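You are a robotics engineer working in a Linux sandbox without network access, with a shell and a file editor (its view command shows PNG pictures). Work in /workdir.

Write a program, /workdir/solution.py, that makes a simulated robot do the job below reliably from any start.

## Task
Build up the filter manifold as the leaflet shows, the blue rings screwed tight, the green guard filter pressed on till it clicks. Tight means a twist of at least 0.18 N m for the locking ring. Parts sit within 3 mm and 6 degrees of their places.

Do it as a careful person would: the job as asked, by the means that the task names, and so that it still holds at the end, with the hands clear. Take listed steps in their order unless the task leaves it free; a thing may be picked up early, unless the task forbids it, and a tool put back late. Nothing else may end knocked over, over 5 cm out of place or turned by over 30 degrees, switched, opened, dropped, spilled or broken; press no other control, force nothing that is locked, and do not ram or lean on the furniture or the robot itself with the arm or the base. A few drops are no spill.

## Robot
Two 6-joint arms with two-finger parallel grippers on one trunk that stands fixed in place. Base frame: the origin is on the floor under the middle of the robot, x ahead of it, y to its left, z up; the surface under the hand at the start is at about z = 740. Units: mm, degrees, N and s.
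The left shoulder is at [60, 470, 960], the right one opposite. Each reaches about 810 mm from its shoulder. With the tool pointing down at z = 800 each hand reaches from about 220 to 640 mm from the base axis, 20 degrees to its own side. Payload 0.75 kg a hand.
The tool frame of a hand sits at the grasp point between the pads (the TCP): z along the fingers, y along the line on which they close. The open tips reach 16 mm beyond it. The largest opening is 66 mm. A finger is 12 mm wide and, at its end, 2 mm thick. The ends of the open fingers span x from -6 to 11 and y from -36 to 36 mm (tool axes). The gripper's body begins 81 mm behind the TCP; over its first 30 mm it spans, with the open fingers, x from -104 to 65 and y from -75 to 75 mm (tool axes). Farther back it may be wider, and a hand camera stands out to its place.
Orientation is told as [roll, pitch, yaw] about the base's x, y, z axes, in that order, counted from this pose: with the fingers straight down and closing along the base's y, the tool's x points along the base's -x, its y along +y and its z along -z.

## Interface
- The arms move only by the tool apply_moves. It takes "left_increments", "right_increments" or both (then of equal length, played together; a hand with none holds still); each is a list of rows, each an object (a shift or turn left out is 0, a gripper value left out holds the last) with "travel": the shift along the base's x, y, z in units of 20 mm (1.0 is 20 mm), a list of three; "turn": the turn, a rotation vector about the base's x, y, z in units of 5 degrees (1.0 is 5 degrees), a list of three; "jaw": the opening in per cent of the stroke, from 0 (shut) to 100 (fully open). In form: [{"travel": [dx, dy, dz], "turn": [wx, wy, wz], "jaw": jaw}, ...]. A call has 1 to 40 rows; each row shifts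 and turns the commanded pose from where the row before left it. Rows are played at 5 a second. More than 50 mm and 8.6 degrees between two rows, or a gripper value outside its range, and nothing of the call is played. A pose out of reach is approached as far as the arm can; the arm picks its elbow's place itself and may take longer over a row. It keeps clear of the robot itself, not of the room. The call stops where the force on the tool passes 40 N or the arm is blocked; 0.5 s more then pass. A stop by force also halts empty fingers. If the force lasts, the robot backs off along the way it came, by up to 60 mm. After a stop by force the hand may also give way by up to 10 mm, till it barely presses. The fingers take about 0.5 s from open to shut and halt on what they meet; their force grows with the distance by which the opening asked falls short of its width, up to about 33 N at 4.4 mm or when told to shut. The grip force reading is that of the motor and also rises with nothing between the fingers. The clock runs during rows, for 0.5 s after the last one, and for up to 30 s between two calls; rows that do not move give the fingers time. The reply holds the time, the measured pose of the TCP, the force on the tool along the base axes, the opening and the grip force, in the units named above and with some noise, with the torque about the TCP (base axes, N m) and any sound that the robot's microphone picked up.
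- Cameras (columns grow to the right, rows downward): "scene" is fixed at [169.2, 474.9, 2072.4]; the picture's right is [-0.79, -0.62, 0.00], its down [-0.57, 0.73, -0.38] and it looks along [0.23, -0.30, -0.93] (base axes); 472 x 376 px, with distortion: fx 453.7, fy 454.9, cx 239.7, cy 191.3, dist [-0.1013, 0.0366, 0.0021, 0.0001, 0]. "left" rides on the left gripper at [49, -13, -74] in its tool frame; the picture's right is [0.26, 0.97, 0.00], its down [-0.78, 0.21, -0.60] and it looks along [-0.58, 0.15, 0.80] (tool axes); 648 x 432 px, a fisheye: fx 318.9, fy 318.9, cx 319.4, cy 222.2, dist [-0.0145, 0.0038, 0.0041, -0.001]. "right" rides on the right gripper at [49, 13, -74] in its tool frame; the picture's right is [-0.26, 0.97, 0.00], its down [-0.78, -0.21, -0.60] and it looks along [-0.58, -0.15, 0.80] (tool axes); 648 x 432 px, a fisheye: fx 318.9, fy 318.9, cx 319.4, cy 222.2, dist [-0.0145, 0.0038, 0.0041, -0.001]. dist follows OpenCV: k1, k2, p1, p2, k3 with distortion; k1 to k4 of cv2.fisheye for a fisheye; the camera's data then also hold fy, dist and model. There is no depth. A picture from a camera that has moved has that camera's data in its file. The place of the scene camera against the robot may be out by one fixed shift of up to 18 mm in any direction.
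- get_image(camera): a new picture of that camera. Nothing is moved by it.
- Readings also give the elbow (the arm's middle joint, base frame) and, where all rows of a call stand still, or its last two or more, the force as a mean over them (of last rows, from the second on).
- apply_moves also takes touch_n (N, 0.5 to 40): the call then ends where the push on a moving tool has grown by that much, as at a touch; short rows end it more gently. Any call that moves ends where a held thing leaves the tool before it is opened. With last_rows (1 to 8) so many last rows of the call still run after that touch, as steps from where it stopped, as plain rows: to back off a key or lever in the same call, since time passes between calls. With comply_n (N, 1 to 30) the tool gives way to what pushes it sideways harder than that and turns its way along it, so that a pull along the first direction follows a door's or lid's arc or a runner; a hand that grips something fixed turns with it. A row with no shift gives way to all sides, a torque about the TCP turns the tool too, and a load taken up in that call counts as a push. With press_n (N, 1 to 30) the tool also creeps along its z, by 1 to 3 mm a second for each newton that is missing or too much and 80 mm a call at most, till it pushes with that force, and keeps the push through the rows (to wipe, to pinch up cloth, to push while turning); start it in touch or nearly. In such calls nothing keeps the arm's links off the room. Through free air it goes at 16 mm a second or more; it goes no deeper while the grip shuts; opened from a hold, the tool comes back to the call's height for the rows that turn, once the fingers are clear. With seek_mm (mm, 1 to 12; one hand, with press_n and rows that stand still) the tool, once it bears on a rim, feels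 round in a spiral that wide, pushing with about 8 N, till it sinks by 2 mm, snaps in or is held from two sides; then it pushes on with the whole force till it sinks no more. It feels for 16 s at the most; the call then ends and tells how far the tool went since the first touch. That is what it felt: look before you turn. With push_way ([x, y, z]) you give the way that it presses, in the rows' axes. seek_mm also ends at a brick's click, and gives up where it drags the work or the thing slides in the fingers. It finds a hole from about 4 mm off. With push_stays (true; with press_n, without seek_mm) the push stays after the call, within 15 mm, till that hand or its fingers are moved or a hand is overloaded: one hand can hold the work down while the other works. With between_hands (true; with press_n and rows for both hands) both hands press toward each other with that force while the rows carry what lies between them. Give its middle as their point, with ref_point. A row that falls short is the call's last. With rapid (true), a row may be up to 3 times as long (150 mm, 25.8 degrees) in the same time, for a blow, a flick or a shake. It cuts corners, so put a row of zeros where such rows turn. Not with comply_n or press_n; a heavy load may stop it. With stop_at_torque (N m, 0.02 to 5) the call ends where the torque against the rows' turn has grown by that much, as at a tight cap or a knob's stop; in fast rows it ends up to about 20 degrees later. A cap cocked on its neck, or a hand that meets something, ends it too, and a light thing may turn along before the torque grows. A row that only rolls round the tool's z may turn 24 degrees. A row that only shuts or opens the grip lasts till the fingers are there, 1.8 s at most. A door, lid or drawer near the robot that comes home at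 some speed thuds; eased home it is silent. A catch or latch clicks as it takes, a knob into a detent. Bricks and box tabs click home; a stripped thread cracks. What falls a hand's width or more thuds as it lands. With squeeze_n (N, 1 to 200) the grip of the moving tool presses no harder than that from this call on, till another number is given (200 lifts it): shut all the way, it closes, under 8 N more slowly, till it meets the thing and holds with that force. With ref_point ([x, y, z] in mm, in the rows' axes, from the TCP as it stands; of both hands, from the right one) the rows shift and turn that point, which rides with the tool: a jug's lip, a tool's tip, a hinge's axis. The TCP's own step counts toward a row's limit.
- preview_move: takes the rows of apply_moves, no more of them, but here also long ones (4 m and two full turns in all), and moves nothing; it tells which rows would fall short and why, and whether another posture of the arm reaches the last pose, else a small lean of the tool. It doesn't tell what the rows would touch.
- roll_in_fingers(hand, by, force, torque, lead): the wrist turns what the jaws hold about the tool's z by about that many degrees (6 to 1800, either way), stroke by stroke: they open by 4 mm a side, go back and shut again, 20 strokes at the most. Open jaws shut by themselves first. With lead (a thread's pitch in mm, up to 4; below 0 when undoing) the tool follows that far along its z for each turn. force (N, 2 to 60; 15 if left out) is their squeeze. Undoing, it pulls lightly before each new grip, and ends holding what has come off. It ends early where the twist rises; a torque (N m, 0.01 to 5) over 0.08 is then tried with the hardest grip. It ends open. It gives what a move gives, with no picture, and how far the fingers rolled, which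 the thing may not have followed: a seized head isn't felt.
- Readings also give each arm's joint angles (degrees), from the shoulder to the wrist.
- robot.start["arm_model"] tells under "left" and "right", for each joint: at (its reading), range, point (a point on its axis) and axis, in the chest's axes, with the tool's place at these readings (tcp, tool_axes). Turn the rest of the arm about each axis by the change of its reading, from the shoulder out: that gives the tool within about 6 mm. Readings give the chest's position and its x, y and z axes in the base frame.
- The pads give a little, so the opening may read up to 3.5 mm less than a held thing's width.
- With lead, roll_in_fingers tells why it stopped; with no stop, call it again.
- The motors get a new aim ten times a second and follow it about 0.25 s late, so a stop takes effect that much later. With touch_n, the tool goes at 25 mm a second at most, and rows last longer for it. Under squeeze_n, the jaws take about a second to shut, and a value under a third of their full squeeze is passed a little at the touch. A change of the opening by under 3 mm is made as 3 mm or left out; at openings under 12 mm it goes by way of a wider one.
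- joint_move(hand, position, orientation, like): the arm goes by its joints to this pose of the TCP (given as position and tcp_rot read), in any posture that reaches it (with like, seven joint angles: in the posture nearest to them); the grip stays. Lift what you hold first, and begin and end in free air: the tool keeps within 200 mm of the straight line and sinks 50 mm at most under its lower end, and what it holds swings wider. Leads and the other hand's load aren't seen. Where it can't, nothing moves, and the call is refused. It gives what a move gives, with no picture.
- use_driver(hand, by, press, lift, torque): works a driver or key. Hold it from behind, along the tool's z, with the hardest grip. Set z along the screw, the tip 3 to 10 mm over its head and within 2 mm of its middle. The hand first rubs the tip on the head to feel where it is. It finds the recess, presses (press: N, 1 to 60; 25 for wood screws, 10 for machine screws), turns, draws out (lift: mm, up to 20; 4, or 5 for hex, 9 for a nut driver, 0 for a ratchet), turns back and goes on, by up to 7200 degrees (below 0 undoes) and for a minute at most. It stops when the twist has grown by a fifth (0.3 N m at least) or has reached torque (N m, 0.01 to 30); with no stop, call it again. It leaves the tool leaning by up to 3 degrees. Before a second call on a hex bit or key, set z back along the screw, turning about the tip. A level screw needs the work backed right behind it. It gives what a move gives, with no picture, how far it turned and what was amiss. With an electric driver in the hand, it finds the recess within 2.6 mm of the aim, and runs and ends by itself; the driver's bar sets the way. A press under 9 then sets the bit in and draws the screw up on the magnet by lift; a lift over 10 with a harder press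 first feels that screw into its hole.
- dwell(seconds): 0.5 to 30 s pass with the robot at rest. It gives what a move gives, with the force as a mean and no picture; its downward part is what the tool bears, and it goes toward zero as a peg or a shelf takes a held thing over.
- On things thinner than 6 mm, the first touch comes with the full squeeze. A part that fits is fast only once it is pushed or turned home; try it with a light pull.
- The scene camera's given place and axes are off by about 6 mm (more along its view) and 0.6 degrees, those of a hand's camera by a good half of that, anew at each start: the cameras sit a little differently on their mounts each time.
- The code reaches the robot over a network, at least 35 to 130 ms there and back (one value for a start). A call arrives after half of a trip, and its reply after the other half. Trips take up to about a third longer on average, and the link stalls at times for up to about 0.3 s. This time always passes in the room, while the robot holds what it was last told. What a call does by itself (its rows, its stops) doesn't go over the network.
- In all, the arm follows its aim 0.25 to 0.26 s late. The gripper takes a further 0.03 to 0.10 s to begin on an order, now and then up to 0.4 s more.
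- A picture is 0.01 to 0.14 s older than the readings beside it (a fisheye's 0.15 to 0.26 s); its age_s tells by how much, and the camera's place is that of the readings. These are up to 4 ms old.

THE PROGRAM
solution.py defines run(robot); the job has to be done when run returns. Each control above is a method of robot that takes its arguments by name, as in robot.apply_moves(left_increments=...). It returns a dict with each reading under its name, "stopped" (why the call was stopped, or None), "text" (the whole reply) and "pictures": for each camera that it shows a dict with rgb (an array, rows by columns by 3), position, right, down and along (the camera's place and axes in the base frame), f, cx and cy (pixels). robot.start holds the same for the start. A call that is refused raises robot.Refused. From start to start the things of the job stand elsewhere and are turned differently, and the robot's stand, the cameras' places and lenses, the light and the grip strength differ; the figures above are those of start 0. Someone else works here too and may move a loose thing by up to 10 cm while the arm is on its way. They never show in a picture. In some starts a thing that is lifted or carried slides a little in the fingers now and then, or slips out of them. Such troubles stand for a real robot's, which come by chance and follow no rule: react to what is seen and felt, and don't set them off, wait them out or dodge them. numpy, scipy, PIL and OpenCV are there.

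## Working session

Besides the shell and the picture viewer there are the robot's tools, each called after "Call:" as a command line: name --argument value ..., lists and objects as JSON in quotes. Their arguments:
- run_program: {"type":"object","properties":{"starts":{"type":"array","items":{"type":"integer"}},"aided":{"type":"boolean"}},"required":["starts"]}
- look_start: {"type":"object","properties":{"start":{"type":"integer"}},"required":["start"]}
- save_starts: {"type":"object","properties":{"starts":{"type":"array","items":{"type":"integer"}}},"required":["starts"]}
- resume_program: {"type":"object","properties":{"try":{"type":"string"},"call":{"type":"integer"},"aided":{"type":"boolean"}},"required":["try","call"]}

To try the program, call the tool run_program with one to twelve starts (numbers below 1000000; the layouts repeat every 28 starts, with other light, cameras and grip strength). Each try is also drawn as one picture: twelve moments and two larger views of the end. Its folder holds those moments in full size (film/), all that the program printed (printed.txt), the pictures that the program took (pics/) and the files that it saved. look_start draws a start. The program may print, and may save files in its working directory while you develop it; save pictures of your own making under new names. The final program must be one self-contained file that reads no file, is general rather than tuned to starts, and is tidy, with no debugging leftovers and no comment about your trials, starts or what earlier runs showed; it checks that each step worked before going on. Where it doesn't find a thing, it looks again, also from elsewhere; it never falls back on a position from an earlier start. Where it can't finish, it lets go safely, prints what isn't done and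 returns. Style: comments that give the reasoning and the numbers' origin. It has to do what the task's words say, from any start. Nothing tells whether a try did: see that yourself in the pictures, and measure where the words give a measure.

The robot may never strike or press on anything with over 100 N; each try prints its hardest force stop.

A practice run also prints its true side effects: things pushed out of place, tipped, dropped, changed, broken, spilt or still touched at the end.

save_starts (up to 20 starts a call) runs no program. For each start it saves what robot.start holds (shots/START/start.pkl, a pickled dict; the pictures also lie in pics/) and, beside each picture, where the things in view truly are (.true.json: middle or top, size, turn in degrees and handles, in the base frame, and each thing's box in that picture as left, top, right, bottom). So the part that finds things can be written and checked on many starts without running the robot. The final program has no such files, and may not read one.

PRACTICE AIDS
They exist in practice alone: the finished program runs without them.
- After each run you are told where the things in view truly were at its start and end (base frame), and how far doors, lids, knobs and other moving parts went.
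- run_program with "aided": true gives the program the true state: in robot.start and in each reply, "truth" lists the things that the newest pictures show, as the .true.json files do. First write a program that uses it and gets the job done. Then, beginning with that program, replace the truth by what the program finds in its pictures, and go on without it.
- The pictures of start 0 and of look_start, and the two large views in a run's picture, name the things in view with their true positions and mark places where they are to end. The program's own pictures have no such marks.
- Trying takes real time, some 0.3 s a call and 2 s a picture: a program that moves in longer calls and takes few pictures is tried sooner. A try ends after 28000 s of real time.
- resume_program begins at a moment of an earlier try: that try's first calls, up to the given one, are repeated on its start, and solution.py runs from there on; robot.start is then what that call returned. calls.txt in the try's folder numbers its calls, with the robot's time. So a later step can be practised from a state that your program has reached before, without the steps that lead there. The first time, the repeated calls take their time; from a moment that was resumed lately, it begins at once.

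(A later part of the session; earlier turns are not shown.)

View /tmp/a.png

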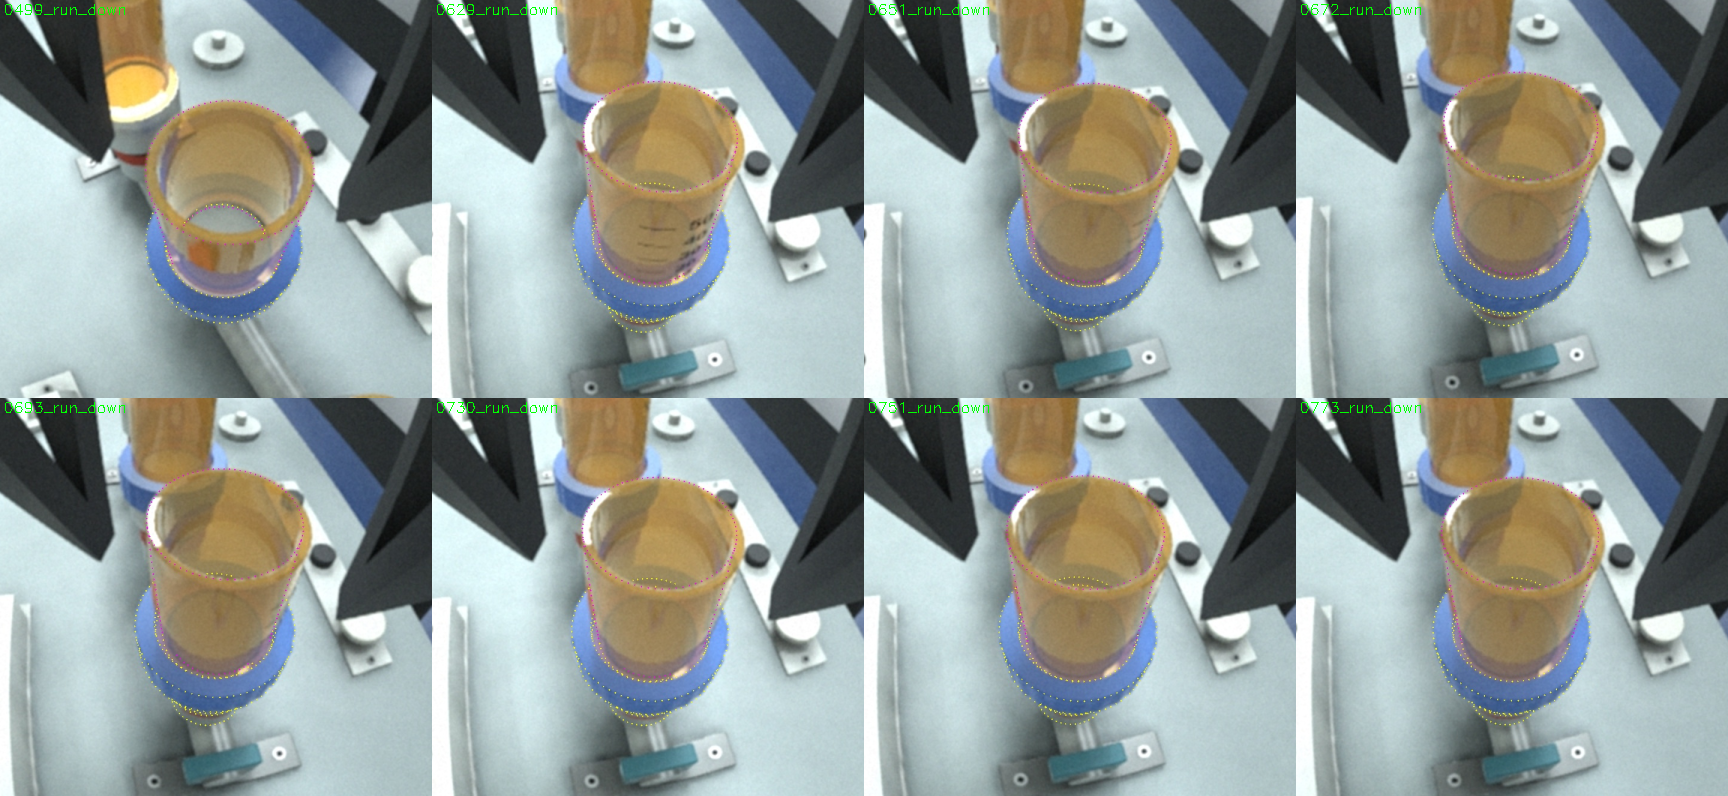

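```bash
cd /workdir/dev; ls; wc -l src/*.py; cat src/75_parts.py
```

```text
ba2.pkl
base0.py
build.py
d_run.py
d_state.py
fing.py
ident.py
kin0.py
lib.py
off.py
plot.py
pr.py
sm.py
src
t_a.py
t_id.py
t_job.py
t_move.py
t_seek.py
t_survey.py
t_x.py
vs.py
x_common.py
   328 src/10_arm.py
   211 src/20_shapes.py
   234 src/30_vision.py
   170 src/40_calib.py
   135 src/45_find.py
   172 src/50_plan.py
   248 src/60_bench.py
    85 src/70_hand.py
   258 src/75_parts.py
   141 src/77_moves.py
   182 src/80_ring.py
    77 src/90_job.py
  2241 total
# ----------------------------------------------------------------------------- moving parts

LIFT = 45.0  # mm that a part is raised before it is carried, enough to draw a head out of its bung
ABOVE = 38.0  # from this high above a stack the camera sees its top past the part in the fingers
LEANS = spin([(0, 0, 0)] + [tilt * about(2, heading)[:, 0] for tilt in np.radians([7, 14, 24])
                            for heading in np.radians(range(0, 360, 45))])
NEAR = box(np.arange(-4.5, 5, 1.5), np.arange(-4.5, 5, 1.5), (-4, -2, 0, 2, 4, 7, 10))


def spot(thing, view, others, reach):
    """Fit a thing that rests within `reach` mm of where it is thought to."""
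    turns = about(2, np.radians([0] if abs(thing.axis[2]) > 0.99 else [-12, -6, 0, 6, 12]))
    return locate(thing, [view], others, turns, level_grid(reach, reach / 9),
                  spread=(reach / 2, reach / 2, 0.6), tilt=(0.02, 0.02, 0.15))


def inspect(bench, arm):
    """Measure how the part sits in the fingers, where it may have slid or swung; gives the picture."""
    view, R, thing = bench.look(arm), arm.tool()[1], carried(arm)
    for most, reach in ((12, 6), (90, 12)):
        swings = spin(np.radians(range(-most, most + 1, 6))[:, None] * R[:, 1])
        locate(thing, [view], (), swings, level_grid(reach, 1.5)[:, [0, 2, 1]] @ R.T, arm.at(PINCH),
               spread=(3, 0.5, 3), tilt=(0.02, 0.15, 0.02), frame=R)
        if thing.score > 0.6:
            break
    note('inspect', (thing.at(GRIPS[thing.kind].height) - arm.at(PINCH)) @ R, 'deg %.1f' % (angle(thing.axis, carried(arm).axis) / DEG), thing.score, 'w', arm.width)  #D
    if thing.score > 0.3:
        hold(arm, thing)
    return view


def reach_for(bench, arm, thing, R):
    """Look at the thing from just behind the grasp, then bring the open fingers round it."""
    was, obstacles = thing.copy(), bench.obstacles(thing)
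    jaw = jaw_for(grasp_place(thing, R), R, thing.kind, obstacles)
    bench.travel(arm, arm.joints(grasp_place(thing, R) - HOVER * R[:, 2], R, slack=4 * DEG), jaw=jaw)
    view = bench.look(arm)
    found = spot(thing, view, bench.things(thing), 9)
    note('hover', thing.middle - was.middle, 'deg %.1f' % (angle(thing.axis, was.axis) / DEG), found); shot(bench, view, [thing], thing.kind + '_hover')  #D
    if found < 0.38 and thing in bench.loose:
        bench.loose.remove(thing)
        raise Trouble("the %s is not where it was" % thing.kind)
    R = spin(np.cross(was.axis, thing.axis)) @ R
    if hand_room(grasp_place(thing, R), R, jaw, obstacles, care=0) < -1.5:
        raise Trouble("the %s has moved up to something" % thing.kind)
    glide(arm, grasp_place(thing, R) - 8 * R[:, 2] + 4 * UP, R, step=10, rest=False)
    steer(arm, PINCH, thing.at(GRIPS[thing.kind].height) + UP * 0.5, 1.5)
    return jaw


def pick(bench, arm, thing, R):
    """Take a loose part and lift it clear; gives a picture of it in the fingers."""
    hand = GRIPS[thing.kind]
    jaw = reach_for(bench, arm, thing, R)
    grip(arm, 0, hand.squeeze)
    note('shut', rel(arm, arm.at(PINCH) - thing.at(hand.height)), arm.width)  #D
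    bench.loose.remove(thing)
    if not -hand.give - 3 < arm.width - hand.width < 3:
        let_go(arm, jaw)
        raise Trouble("the fingers did not get the %s right" % thing.kind)
    lift = max([LIFT] + [stack[-1].skin[:, 2].max() - thing.foot[2] + 15 for stack in bench.under(thing)])
    arm.load, thing.tries = thing, 0
    hold(arm, thing.copy())
    thing.foot[1] -= thing.at(hand.height)[1]  # the fingers have drawn it to their middle
    shift(arm, UP * lift)
    view = inspect(bench, arm)
    shot(bench, view, [carried(arm)], thing.kind + '_held')  #D
    return view


def carry_poses(arm, goal):
    """Tool poses, by turn, that put the part in the fingers where the goal is."""
    across = unit(np.cross([0, 1.0, 0], arm.load.axis))
    R = frame_of(goal.axis) @ about(2, TURNS) @ np.array([across, np.cross(arm.load.axis, across), arm.load.axis])
    return goal.foot - R @ arm.load.foot, R


def bring(bench, arm, goal, height):
    """Carry the part to so high above the goal, with the hand turned as suits there.

    Gives the opening that there is room for."""
    p, R = carry_poses(arm, goal)
    costs = pose_costs(arm, grasp_place(goal, R), R, goal.kind, bench.obstacles(), height)
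    if not np.isfinite(costs.min()):
        raise Trouble("the %s can't be put there as it is held" % goal.kind)
    best = costs.argmin()
    bench.travel(arm, arm.joints(p[best] + UP * height, R[best], slack=8 * DEG))
    return jaw_for(grasp_place(goal, R[best]), R[best], goal.kind, bench.obstacles())


def line_up(arm, goal, height):
    """Set the part parallel to the goal and so high above it, leaving the joints sliding down."""
    R = spin(np.cross(carried(arm).axis, goal.axis)) @ arm.tool()[1]
    glide(arm, goal.foot + UP * height - R @ arm.load.foot, R, step=5, rest=False)


def put_down(bench, arm, goal):
    """Leave the part on the bench, to be taken in another way or by the other hand."""
    jaw = bring(bench, arm, goal, LIFT)
    inspect(bench, arm)
    line_up(arm, goal, 15)
    sink(arm, arm.load.foot, goal.foot - UP * 3, 1)
    thing = arm.load
    thing.foot = let_go(arm, jaw).foot * (1, 1, 0) + UP * goal.foot[2]
    thing.axis = goal.axis
    back_off(arm)
    view = bench.look(arm)
    found = spot(thing, view, bench.things(), 18)
    note('left', thing.foot - goal.foot, found); shot(bench, view, [thing], thing.kind + '_down')  #D
    if found < 0.45:
        raise Trouble("the %s did not stay where it was put" % goal.kind)
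    bench.loose.append(thing)


def sight(bench, stack, views, hiding):
    """Take the place of what a part is to go on from pictures in which the part shows too: so
    the arm's own error drops out. Gives whether the top of the stack is there."""
    for thing in stack[2:] or stack[-1:]:
        trial = thing.copy()
        fit(trial, views, bench.things(thing) + hiding, spread=(1.5, 1.5, 0.5),
            tilt=0.01 if len(stack) > 2 else 0.001, reaches=(5, 3, 2))
        note(' sight', thing.kind, trial.foot - thing.foot, 'deg %.1f' % (angle(trial.axis, UP) / DEG), trial.score, trial.seen, end='')  #D
        if trial.score > 0.35 and trial.seen >= 30:  # a short arc doesn't tell a place
            thing.foot, thing.axis = trial.foot, trial.axis
    print()  #D
    return trial.score > 0.25 or trial.seen < 60


def enter(bench, arm, stack, free):
    """From above the stack, get the part over the rim and home; gives whether it went.

    A part that stands on the rim would swing in the fingers if it were slid about, so it is
    rather tried afresh, aimed a little nearer or farther: the camera is least sure of that."""
    kind, view = arm.load.kind, inspect(bench, arm)
    there = sight(bench, stack, [view], [carried(arm)])
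    shot(bench, view, [carried(arm)] + stack, kind + '_over')  #D
    if not there and arm.load.tries == 1:
        bench.unchecked.append(stack)
        return False
    goal, foot = seat_on(stack, kind), arm.load.foot
    # The ring's bore is wide; what has to find the funnel is the lip, 11.5 mm up inside it.
    mouth = stack[-1].at(stack[-1].shape.top - 11.5) if kind == "ring" else goal.at(free)
    mouth += (1.5, 0, -1.5)[arm.load.tries % 3] * unit(view.axes[:, 2] * (1, 1, 0))
    line_up(arm, Thing(kind, mouth, goal.axis), 24 if kind == "ring" else 16)
    steer(arm, foot, mouth + UP * 2.5, 0.8, dip=4 if free > 5 else 2.5)
    print(' >', end='')  #D
    if free < 5:  # too shallow to be felt; the picture afterwards tells
        sink(arm, foot, goal.foot - UP * (kind != "frit"), 1, stride=3)
        return True
    if sink(arm, foot, mouth - UP * 5, 3) > 1.5:
        return False
    print(' >', end='')  #D
    arm.sounds = []
    sink(arm, foot, goal.foot - UP * 1.5, 3, stride=9, guided=True)
    print(' >', end='')  #D
    if kind == "guard":  # it clicks at 12 to 24 N, and from 26 N on it slides in the fingers
        for force in range(8, 29, 4):
            if "snap" not in arm.sounds:
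                press(arm, foot, np.r_[arm.at(foot)[:2], goal.foot[2]], force)
    note('end', rel(arm, arm.at(foot) - goal.foot), set(arm.sounds))  #D
    return "snap" in arm.sounds if kind == "guard" else arm.at(foot)[2] < goal.foot[2] + min(free / 2, 8)


def tamp(arm, bung):
    """Press a bung home with the fingertips either side of its bore. It seats at 6 to 10 N."""
    R, top = arm.tool()[1], bung.at(bung.shape.top)
    glide(arm, top + UP * 22 - R @ TIPS, R)
    grip(arm, 24)
    steer(arm, TIPS, top + UP * 8, 1.5, dip=6)
    print(' >', end='')  #D
    sink(arm, TIPS, top - UP * 2, 1)
    print(' >', end='')  #D
    arm.sounds = []  #D
    for force in (8, 15):
        press(arm, TIPS, np.r_[arm.at(TIPS)[:2], top[2] - 1], force)
    note('tamped', rel(arm, arm.at(TIPS) - top), set(arm.sounds))  #D
    arm.aim(arm.q, 8)


def misfit(bench, stack, thing, views):
    """Measure a part and what it sits on in the same pictures. Gives how far off it is, as a share
    of what is let pass: a little less than the 3 mm and 6 degrees of the task, and less still
    for a frit, which leans by 5 degrees when it lies on the rim of its recess."""
    sight(bench, stack, views, [thing])
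    goal = seat_on(stack, thing.kind)
    thing.foot, thing.axis = goal.foot, goal.axis
    locate(thing, views, bench.things(thing), LEANS, NEAR, spread=(2.5, 2.5, 3), tilt=0.06)
    off, lean = thing.middle - goal.middle, angle(thing.axis, goal.axis) / DEG
    note('PLACED', thing.kind, off, 'deg %.1f' % lean, thing.score, thing.seen, len(views)); shot(bench, views[-1], stack + [thing], thing.kind + '_placed')  #D
    return max(np.linalg.norm(off[:2]) / 2.6, off[2] / (4 if thing.kind == "ring" else 2.6),
               lean / (3.5 if thing.kind == "frit" else 5), 0.38 / thing.score)


def judge(bench, stack, thing, views):
    """Add the part to the stack if it sits right; a doubt is settled from more sides.

    A part that sits askew counts as loose, one that isn't there as missing."""
    for attempt in range(3):
        if misfit(bench, stack, thing, views) < (2 if thing.kind == "guard" else 1):  # that one has clicked
            if thing.kind in ("guard", "bung"):  # these sit fast, so their true place is the seat's
                thing.foot, thing.axis = seat_on(stack, thing.kind).foot, UP
            stack.append(thing)
            return True
        if attempt < 2:
            bench.loose.append(thing)  # the arm has to keep clear of it
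            views += bench.views_from([seat_on(stack, thing.kind).middle], 150, views)
            bench.loose.remove(thing)
    if thing.score > 0.38:
        bench.loose.append(thing)
    return False


def mount(bench, arm, stack):
    """Fit the part in the fingers on the stack, let go, and look whether it sits right."""
    thing = arm.load
    free = stack[-1].shape.top - SEATS[thing.kind].rise  # this high above its seat it is clear
    jaw = bring(bench, arm, seat_on(stack, thing.kind), free + ABOVE)
    if not enter(bench, arm, stack, free):
        arm.aim(arm.q, 8)
        shift(arm, UP * (seat_on(stack, thing.kind).foot[2] + free + ABOVE - carried(arm).foot[2]), 6)
        inspect(bench, arm)
        raise Trouble("the %s did not go home" % thing.kind)
    thing.foot, thing.axis = (left := let_go(arm, jaw)).foot, left.axis
    if thing.kind == "bung":
        tamp(arm, seat_on(stack, "bung"))
    back_off(arm, jaw)
    if not judge(bench, stack, thing, [bench.look(arm)]):
        raise Trouble("the %s does not sit right" % thing.kind)


def check_stack(bench, stack):
    """Look whether all that was built on this seat is still there, and whether a missing part has
    come to lie on it. What sits on a faulty part is loose as well."""
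    bench.unchecked = [other for other in bench.unchecked if other is not stack]
    parts, views = stack[1:], []
    for _ in range(2):
        views += bench.views_from([stack[-1].at(stack[-1].shape.top / 2 - 8 * len(parts))], 140 + 15 * len(parts), views)
    if not views:
        return
    for level, thing in enumerate(parts, 1):
        trial = thing.copy()
        # A part that hardly shows lies well under the next one.
        if misfit(bench, stack[:level], trial, views) > 1 and trial.seen > 60 * len(views):
            del stack[level:]
            bench.solids += parts[level:]  # the arm has to keep clear of them
            sits = judge(bench, stack, thing, views)
            del bench.solids[len(bench.solids) - len(parts[level:]):]
            if not sits:
                bench.loose += [upper for upper in parts[level:] if locate(
                    upper, views, bench.things(), LEANS, level_grid(12, 2), tilt=0.06) > 0.38]
                return
            stack += parts[level:]
    for kind in bench.missing():
        if SEATS[kind].on == stack[-1].kind and kind != "guard":
            thing = seat_on(stack, kind)
            misfit(bench, stack, thing, views)
            if thing.score > SURE and judge(bench, stack, thing, views):
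                return
```

```bash
cd /workdir/dev; cat src/77_moves.py src/80_ring.py src/90_job.py; cat t_job.py
```

```text
# ----------------------------------------------------------------------------- choosing moves

EASY = 12.0  # plain moves cost 1 to 8

# A part in a hand or on the bench, with what it costs the arm to take it, by slant and turn.
Start = collections.namedtuple("Start", "arm thing costs")


def starts_of(bench, thing, obstacles):
    return [Start(arm, thing, grasp_costs(arm, thing, obstacles, turns=FINE_TURNS)) for arm in bench.arms]


def free_spots(bench, size, obstacles):
    """Places with room to leave a part, well in from the bench's edge: some between the arms, some
    on each one's side."""
    grid = box(np.arange(250, 620, 20), np.arange(-420, 421, 20), [TABLE + 40])
    grid = grid[(grid - bench.origin) @ bench.frame[:, 0] > BENCH_X[0] + size + 10]
    gaps = room(np.stack([grid, grid - UP * 36], 1), 0, obstacles, 90, floor=0)
    tall = room(grid[:, None] + UP * 110, 0, obstacles, 110, floor=0)
    merit = np.where(gaps > size + 6, np.minimum(gaps - size, 35) + 0.3 * tall, -np.inf)
    merit, spots = merit - 0.12 * np.abs(grid[:, 1]) - 0.05 * np.abs(grid[:, 0] - 330), []
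    for low, high, count in ((-180, 180, 5), (140, 420, 2), (-420, -140, 2)):
        for _ in range(count):
            offered = np.where((grid[:, 1] >= low) & (grid[:, 1] <= high), merit, -np.inf)
            if np.isfinite(offered.max()):
                spots.append(grid[offered.argmax()] * (1, 1, 0) + UP * TABLE)
                merit[np.linalg.norm((grid - spots[-1])[:, :2], axis=1) < 70] = -np.inf
    return spots


def seat_ends(bench, kind, stacks, obstacles):
    """(arm, stack, cost by slant) of fitting such a part on each stack.

    Below 0 a slant puts the camera over the part, which then hides its seat."""
    limit = np.where(np.abs(SLANTS) < GRIPS[kind].slant,
                     ((SLANTS - 8 * DEG) / np.where(SLANTS < 8 * DEG, 11 * DEG, 25 * DEG)) ** 2, np.inf)
    return [(arm, stack, limit + grasp_costs(arm, seat_on(stack, kind), obstacles,
                                             stack[-1].shape.top - SEATS[kind].rise + ABOVE).min(1))
            for stack in stacks for arm in bench.arms]


def best_move(starts, ends):
    """(cost, start, slant's index, end): a grasp keeps its slant, so that has to suit both ends."""
    return min(((total.min(), start, total.argmin(), end) for start in starts for arm, end, onward in ends
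                if arm is start.arm for total in [start.costs.min(1) + onward]),
               key=lambda move: move[0], default=(np.inf,) * 4)


def plan_move(bench, starts, stacks, obstacles, direct=True):
    """The best next move that gets a part to one of the stacks: the start, the slant's index, and
    the stack or a pose on the bench. Where no grasp suits both ends or no arm reaches both, the
    part is left on the bench between, once or more: first standing is tried, then lying."""
    kind, halts = starts[0].thing.kind, []
    shape, ends = SHAPES[kind], seat_ends(bench, kind, stacks, obstacles)
    skipped, hardship = 0 if direct else len(ends), min(start.costs.min() for start in starts)
    flat = [tilt for tilt in shape.safe_rests if np.sin(tilt) < 0.1][:1 if kind == "frit" else 2]
    for level, tilts in enumerate([flat, [tilt for tilt in shape.safe_rests if np.sin(tilt) > 0.1], [], [], []]):
        cost, start, slant, end = best_move(starts, ends[skipped:])
        if cost < hardship + EASY * (level + 1) or level == 4:
            break
        for spot, (axis, height) in itertools.product(free_spots(bench, shape.size, obstacles),
                                                      shape.poses(tilts, 30 * DEG)):
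            pose = Thing.around(kind, spot + UP * height, axis)
            halts.append((pose, {arm: grasp_costs(arm, pose, obstacles).min(1) for arm in bench.arms}))
        onwards = [min((costs[arm] + onward).min() for arm, _, onward in ends) for _, costs in halts]
        ends += [(arm, pose, costs[arm] + onward + 8) for (pose, costs), onward in zip(halts, onwards)
                 for arm in bench.arms if np.isfinite(onward)]
    if not np.isfinite(cost):
        raise Trouble("no hand can take a %s to its place" % kind)
    note('PLAN', kind, start[0].side, start[1].middle, 'slant %.0f' % (SLANTS[slant] / DEG), 'cost %.1f' % cost, 'level', level, *((end.middle, end.axis) if isinstance(end, Thing) else (end[0].foot,)))  #D
    return start, slant, end


def deliver(bench, arm, end):
    arm.load.tries += 1
    bench.scene = (end if isinstance(end, Thing) else end[0]).foot
    (put_down if isinstance(end, Thing) else mount)(bench, arm, end)


def move(bench, start, slant, end):
    arm, thing, costs = start
    bench.scene = thing.middle
    pick(bench, arm, thing, grasp_axes(thing.axis, SLANTS[slant], FINE_TURNS[costs[slant].argmin()]))
    deliver(bench, arm, end)


def fetch(bench, kind):
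    """Move a loose part of this kind to its seat, or a step nearer to it."""
    stacks = bench.wanting(kind)
    starts = sum((starts_of(bench, thing, bench.obstacles(thing)) for thing in bench.loose if thing.kind == kind), [])
    cost, *direct = best_move(starts, seat_ends(bench, kind, stacks, bench.obstacles()))
    if cost < EASY:
        note('PLAN', kind, direct[0].arm.side, direct[0].thing.middle, 'slant %.0f' % (SLANTS[direct[1]] / DEG), 'cost %.1f' % cost, direct[2][0].foot)  #D
        return move(bench, *direct)
    thing = min(starts, key=lambda start: start.costs.min()).thing
    move(bench, *plan_move(bench, [start for start in starts if start.thing is thing], stacks, bench.obstacles(thing)))


def built_up(bench, kind):
    """The stacks for this kind as they will be when it is due."""
    stacks = [[stack[0]] for stack in (bench.stacks[3:] if kind == "guard" else bench.stacks[:3])]
    for stack, name in itertools.product(stacks, STEPS[1:STEPS.index("head" if kind == "unit" else kind)]):
        stack.append(seat_on(stack, name))
        if name == "ring":
            stack[2:] = [Thing("unit", stack[2].foot)]
    return stacks


def take_off(bench, thing):
    """Take a part that lies askew on a stack: to be fitted anew if a seat is ready, else to the bench."""
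    stacks, obstacles = bench.wanting(thing.kind, thing), bench.obstacles(thing)
    starts = starts_of(bench, thing, bench.obstacles(thing, *sum(bench.under(thing), [])[-1:]))
    move(bench, *plan_move(bench, starts, stacks or built_up(bench, thing.kind), obstacles, direct=bool(stacks)))


def carry_on(bench, arm):
    """Find a way on for the part that a trouble has left in the fingers; after three tries, a new grasp."""
    thing, stacks = arm.load, bench.wanting(arm.load.kind)
    likeness = (UP @ about(1, -SLANTS) @ DOWN) @ thing.axis
    start = Start(arm, thing, np.where(likeness == likeness.max(), 0, np.inf)[:, None])
    deliver(bench, arm, plan_move(bench, [start], stacks or built_up(bench, thing.kind), bench.obstacles(),
                                  direct=bool(stacks) and thing.tries < 3)[2])


def make_way(bench, thing, step):
    """Move a part that stands by the manifold away from it, if what is built there will shut it in."""
    thing.weigh_at = len(STEPS)
    stacks = built_up(bench, thing.kind)
    built = sum(stacks, []) + [seat_on(stack, thing.kind) for stack in stacks]
    built.append(seat_on(bench.stacks[3][:1], "guard"))
    if min(other.gap(thing.middle) for other in built) > 110:
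        return
    gone = [other for other in bench.loose if other.kind in STEPS[:STEPS.index(thing.kind)]]
    later = min(start.costs.min() for start in starts_of(bench, thing, bench.obstacles(thing, *gone) + built))
    starts = starts_of(bench, thing, bench.obstacles(thing))
    now = min(start.costs.min() for start in starts)
    note('WAY', thing.kind, thing.middle, now, later)  #D
    if later > max(EASY, now + 5):
        move(bench, *plan_move(bench, starts, stacks, bench.obstacles(thing) + sum(stacks, []), direct=False))
    elif later > EASY:
        thing.weigh_at = step + 1  # it may come free when its neighbours have gone
# ----------------------------------------------------------------------------- the locking ring

# The head turns freely in its bung, so a ring can be run down on the manifold but not tightened
# there, and both hands don't reach every port. So the filter is lifted out by its ring, the
# other hand holds its head against the twist, and it is set back.
THREAD = 5.0  # mm that the ring goes down, in two turns
TWIST = 0.38  # N m as read; friction adds up to 0.1, so this is well over the 0.18 asked for

# Where the hands meet when the left one has the ring (the right one mirrors it): the ring's
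# middle, and the heading and tilt of the filter, which stays upright enough to keep its frit.
MEETING, MEETING_HEADING, MEETING_TILT = (400, 120, 1100), 60 * DEG, 42 * DEG
HOLDER_HEIGHT, HOLDER_SLANT = 47.0, 103 * DEG  # on the head's plain barrel, from a little below


def orbit(arm, thing, R, turns):
    """Joints that pinch the thing with the tool's axes R turned about it by each of these angles."""
    R = spin(np.multiply.outer(turns, thing.axis)) @ R
    return arm.joints(grasp_place(thing, R), R, slack=8 * DEG)


def plan_strokes(bench, thing, slants):
    """The arm, its tool's axes at the start and the angle of the longest easy stroke round a ring."""
    offers = []
    for arm in bench.arms:
        costs = grasp_costs(arm, thing, bench.obstacles(thing), 60)
        offers += [(cost + (SLANTS[i] / (30 * DEG)) ** 2, arm, grasp_axes(thing.axis, SLANTS[i], TURNS[first]),
                    steps * TURNS[1]) for i in slants for cost, first, steps in [best_stroke(costs[i])]]
    cost, *stroke = min(offers, key=lambda offer: offer[0])
    note('STROKES', stroke[0].side, 'slant %.0f' % (angle(stroke[1][:, 2], -UP) / DEG), stroke[2] / DEG, cost)  #D
    if not np.isfinite(cost):
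        raise Trouble("no hand can turn this ring")
    return stroke


def run_down(bench, stack):
    """Screw the ring down on the manifold till the picture shows it well on the thread."""
    head, _, funnel, ring = stack[2:]
    bench.scene = ring.middle
    arm, R, sweep = plan_strokes(bench, ring, np.flatnonzero(np.abs(SLANTS) < GRIPS["ring"].slant))
    turns = np.linspace(0, -sweep, int(sweep / (14 * DEG)) + 1)
    for total in (720, 360, 360, 360):
        reach_for(bench, arm, ring, R)
        upright = Thing("ring", stack[0].foot * (1, 1, 0) / 2 + ring.foot * (0.5, 0.5, 1))
        for count in range(int(np.ceil(total * DEG / sweep))):
            way = orbit(arm, upright, R, turns)
            if count:
                arm.follow([(q, 18) for q in way[-2::-1]])
            grip(arm, 0)
            note(' stroke', rel(arm, arm.at(PINCH) - upright.at(10)), arm.width, end='')  #D
            if arm.width < GRIPS["ring"].width - 3:
                let_go(arm, 66)
                raise Trouble("the fingers missed the ring")
            # Pressed down with 10 N, the head sticks in its bung more than the ring does on the head.
            arm.follow([(q + arm.yielding(q, PINCH, 10), 14) for q in way[1:]], rest=False)
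            note('', rel(arm, arm.at(PINCH) - upright.at(10)), np.array(arm.reply[arm.side + '_contact_force']), arm.reply[arm.side + '_ft_torque'])  #D
            let_go(arm, 66)
            upright.foot[2] = max(upright.foot[2] - 1.5 * sweep / (2 * np.pi), head.foot[2] + 58)
        back_off(arm)
        view = bench.look(arm)
        for thing in (funnel, ring):
            locate(thing, [view], bench.things(thing), LEANS[:1], NEAR, spread=(2.5, 2.5, 3), tilt=0.03)
        gone = SEATS["ring"].rise - (ring.foot - funnel.foot) @ funnel.axis
        note('GONE', gone, ring.score, funnel.score, ring.foot, funnel.foot); shot(bench, view, stack, 'run_down')  #D
        if min(ring.score, funnel.score) < 0.3:
            break
        if gone > 0.55 * THREAD:
            stack[2:] = [Thing("unit", head.foot, head.axis)]
            bench.units += 1
            return
    raise Trouble("the ring did not take on its thread")


def holder_pose(filter_):
    R = grasp_axes(filter_.axis, HOLDER_SLANT, 0.0)
    return grasp_place(filter_, R, HOLDER_HEIGHT), R


def present(bench, arm):
    """Hold the filter out to the other hand; gives the angle through which this one can turn there."""
    axis = about(2, arm.sign * MEETING_HEADING) @ about(1, MEETING_TILT) @ UP
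    goal = Thing("unit", np.multiply(MEETING, (1, arm.sign, 1)) - axis * 66, axis)
    p, R = carry_poses(arm, goal)
    gaps = hand_room(p, R, 66, bench.obstacles() + hand_blocks(*holder_pose(goal)))
    costs = np.where(gaps > -2, np.nan_to_num(strain(arm.joints(p, R)), nan=np.inf) + 24 / (np.abs(gaps + 2) + 1) ** 1.3,
                     np.inf)
    cost, first, steps = best_stroke(costs)
    note('MEET', TURNS[first] / DEG, steps, cost, gaps[first], gaps[first - steps])  #D
    if not np.isfinite(cost):
        raise Trouble("the hands can't meet with the ring held so")
    bench.travel(arm, arm.joints(p[first], R[first]))
    inspect(bench, arm)
    return min(steps, 5) * TURNS[1]


def take_head(bench, holder, filter_):
    """Close the free hand on the head of the filter that the other one holds out."""
    p, R = holder_pose(filter_)
    way = route(holder, holder.joints(p - HOVER * R[:, 2], R, slack=8 * DEG), 66, bench.obstacles() + [filter_])
    holder.follow([(q, 40) for q in way], 66)
    for back, reach in ((20, 9), (0, 3)):
        view = bench.look(holder)
        was = filter_.copy()  #D
        line = np.linspace(-reach, reach, 9)
        found = locate(filter_, [view], (), LEANS[:1], box(line, line, line), spread=[reach / 2] * 3, tilt=0.03)
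        note('holder sees', filter_.foot - was.foot, found); shot(bench, view, [filter_], 'holder')  #D
        if found < 0.4:
            raise Trouble("the filter does not hang whole from its ring")
        p, R = holder_pose(filter_)
        glide(holder, p - back * R[:, 2], R, step=7)
    for _ in range(3):
        if np.abs((holder.tool()[0] - p) @ R).max() > 1.8:
            glide(holder, p, R, step=5)
    grip(holder, 0)
    note('holder shut', (holder.tool()[0] - p) @ R, holder.width)  #D
    if abs(holder.width - GRIPS["head"].width) > 3.5:
        raise Trouble("the second hand did not get the head")


def twist(arm, holder, sweep):
    """Turn the ring against the held head, stroke by stroke, till both wrists feel the twist."""
    filter_, (p, R) = carried(arm), arm.tool()
    turns = spin(np.multiply.outer(np.arange(0, -sweep - 1e-6, -5 * DEG), filter_.axis))
    way = arm.joints(filter_.foot + turns @ (p - filter_.foot), turns @ R, slack=8 * DEG)
    way = way[np.isfinite(way).all(1)]
    for _ in range(int(720 * DEG / sweep)):
        at_rest = np.array(arm.reply[holder.side + "_ft_torque"])
        for q in way[1:]:
            arm.follow([(q, 10)], rest=False)
            felt = arm.reply[arm.side + "_ft_torque"] @ filter_.axis
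            held = (at_rest - arm.reply[holder.side + "_ft_torque"]) @ filter_.axis
            print('[%.2f %.2f]' % (felt, held), end='')  #D
            if felt > TWIST and held > 0.6 * TWIST:
                return
        load = arm.load
        let_go(arm, 66)
        arm.follow([(q, 14) for q in way[-2::-3]] + [(way[0], 14)])
        grip(arm, 0)
        note('regrip', arm.width)  #D
        if arm.width > GRIPS["unit"].width - 3:
            arm.load = load
        else:
            raise Trouble("the fingers missed the ring")
    raise Trouble("the ring does not come tight")


def check_lift(bench, arm, stack, view):
    """See that the ring has brought the funnel up with it, and so the head."""
    parts = list(stack)
    for kind in UNIT[:3]:
        parts.append(seat_on(parts, kind))
    filter_ = carried(arm)
    ring = Thing("ring", filter_.at(GRIPS["unit"].height - GRIPS["ring"].height), filter_.axis)
    stayed, came = (fit(funnel, [view], [ring], spread=(2, 2, 2), tilt=0.03) for funnel in
                    (parts[-1].copy(), Thing("funnel", filter_.at(SHAPES["head"].top), filter_.axis)))
    note('LIFT', stayed, came)  #D
    if stayed > max(0.5, came + 0.1):
        stack[:], arm.load = parts, ring.copy()
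        hold(arm, ring)
        bench.units -= 1
        raise Trouble("the ring came up alone")


def tighten(bench, stack):
    filter_ = stack[2]
    bench.scene = filter_.middle
    arm, R, _ = plan_strokes(bench, filter_, np.flatnonzero(np.abs(SLANTS) < GRIPS["unit"].slant))
    holder = bench.arms[arm is bench.arms[0]]
    bench.loose.append(stack.pop())
    check_lift(bench, arm, stack, pick(bench, arm, filter_, R))
    shift(arm, UP * 15)
    sweep = present(bench, arm)
    try:
        take_head(bench, holder, carried(arm))
        twist(arm, holder, sweep)
        filter_.tight = True
        arm.aim(arm.q, 8)
    finally:
        let_go(holder, 66)
        back_off(holder)
        holder.follow([(posture(holder, *REST), 40)])
    inspect(bench, arm)
    deliver(bench, arm, stack)
# ----------------------------------------------------------------------------- the job

def hunt(bench):
    """Look for what is missing. It may have fallen on a stack or off one, so those come first."""
    note('HUNT', bench.missing())  #D
    bench.hunt(bench.scene)
    note('hunted', bench.missing())  #D


def next_step(bench):
    """(function, further arguments) of what is to be done next, by the leaflet's order."""
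    for arm in bench.arms:
        if arm.load:
            return carry_on, arm
    if bench.unchecked:
        return check_stack, bench.unchecked[0]
    if set(bench.missing()) - set(bench.lost):
        return (hunt,)
    for thing in sorted(bench.loose, key=lambda thing: -thing.middle[2]):
        if bench.under(thing):
            return take_off, thing
    if any(thing.kind == "unit" for thing in bench.loose):
        return fetch, "unit"
    for stack in bench.stacks:
        if stack[-1].kind == "ring":
            return run_down, stack
        if stack[-1].kind == "unit" and not stack[-1].tight:
            return tighten, stack
    for step, kind in enumerate(STEPS):
        if bench.wanting(kind) and any(thing.kind == kind for thing in bench.loose):
            for thing in bench.loose:
                if thing.kind in STEPS[max(2, step + 1):] and thing.weigh_at <= step:
                    return make_way, thing, step
            return fetch, kind
    return None


def get_clear(bench):
    """After a trouble, take the hand out from among things: straight up if laden, else backward."""
    arm = bench.working
    for _ in range(5 if arm else 0):
        p, R = arm.tool()
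        if hand_room(p, R, arm.width, bench.obstacles(), arm.load and arm.load.skin) > 12 and p[2] > TABLE + 60:
            break
        shift(arm, 25 * (UP if arm.load else -R[:, 2]), 6)


def built(bench):
    """How far the work has got, counted in parts and tightened rings."""
    return sum(4 + thing.tight if thing.kind == "unit" else 1 for stack in bench.stacks for thing in stack[1:])


def work(bench):
    """Take step after step. It gives up after 14 troubles or 60 steps that bring the work no further."""
    best, troubles, steps, checked = 0, 0, 0, False
    while troubles < 14 and steps < 60:
        step = next_step(bench)
        if step is None:
            if checked:
                return
            bench.unchecked, bench.lost, checked = list(bench.stacks), [], True
            continue
        checked &= step[0] in (check_stack, hunt)
        try:
            step[0](bench, *step[1:])
            progress(bench, step)  #D
        except Trouble as trouble:
            print("trying again:", trouble)
            troubles += 1
            if bench.missing() and bench.scene is not None:  # what is gone may have hit a stack
                bench.unchecked = [stack for stack in bench.stacks if len(stack) > 1 and stack[0].kind == "cup"
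                                   and np.linalg.norm((stack[0].foot - bench.scene)[:2]) < 130]
            with contextlib.suppress(Trouble):
                get_clear(bench)
        steps += 1
        if built(bench) > best:
            best, troubles, steps = built(bench), 0, 0
ONE=False
def run(robot):
    B=begin(robot); B.robot.B=B
    if not STATE:
        B.survey(); progress(B,(Bench.survey,''))
        for t in B.loose:
            if t.axis[2]<.99 or t.score<.6: note(' odd',t.kind,t.middle,t.axis*10,t.score)
    if ONE:
        port=int(robot.start['left_position'][0])%3; w=Bench.wanting; print('PORT',port)
        Bench.wanting=lambda s,k,b=None:[x for x in w(s,k,b) if x is s.stacks[port] or x is s.stacks[3]]
    try: work(B); B.rest()
    finally: pickle.dump(B.robot.log,open('calls.pkl','wb'))
    print(' '*2100); print('END',[len(s) for s in B.stacks],built(B),B.robot.t)
```

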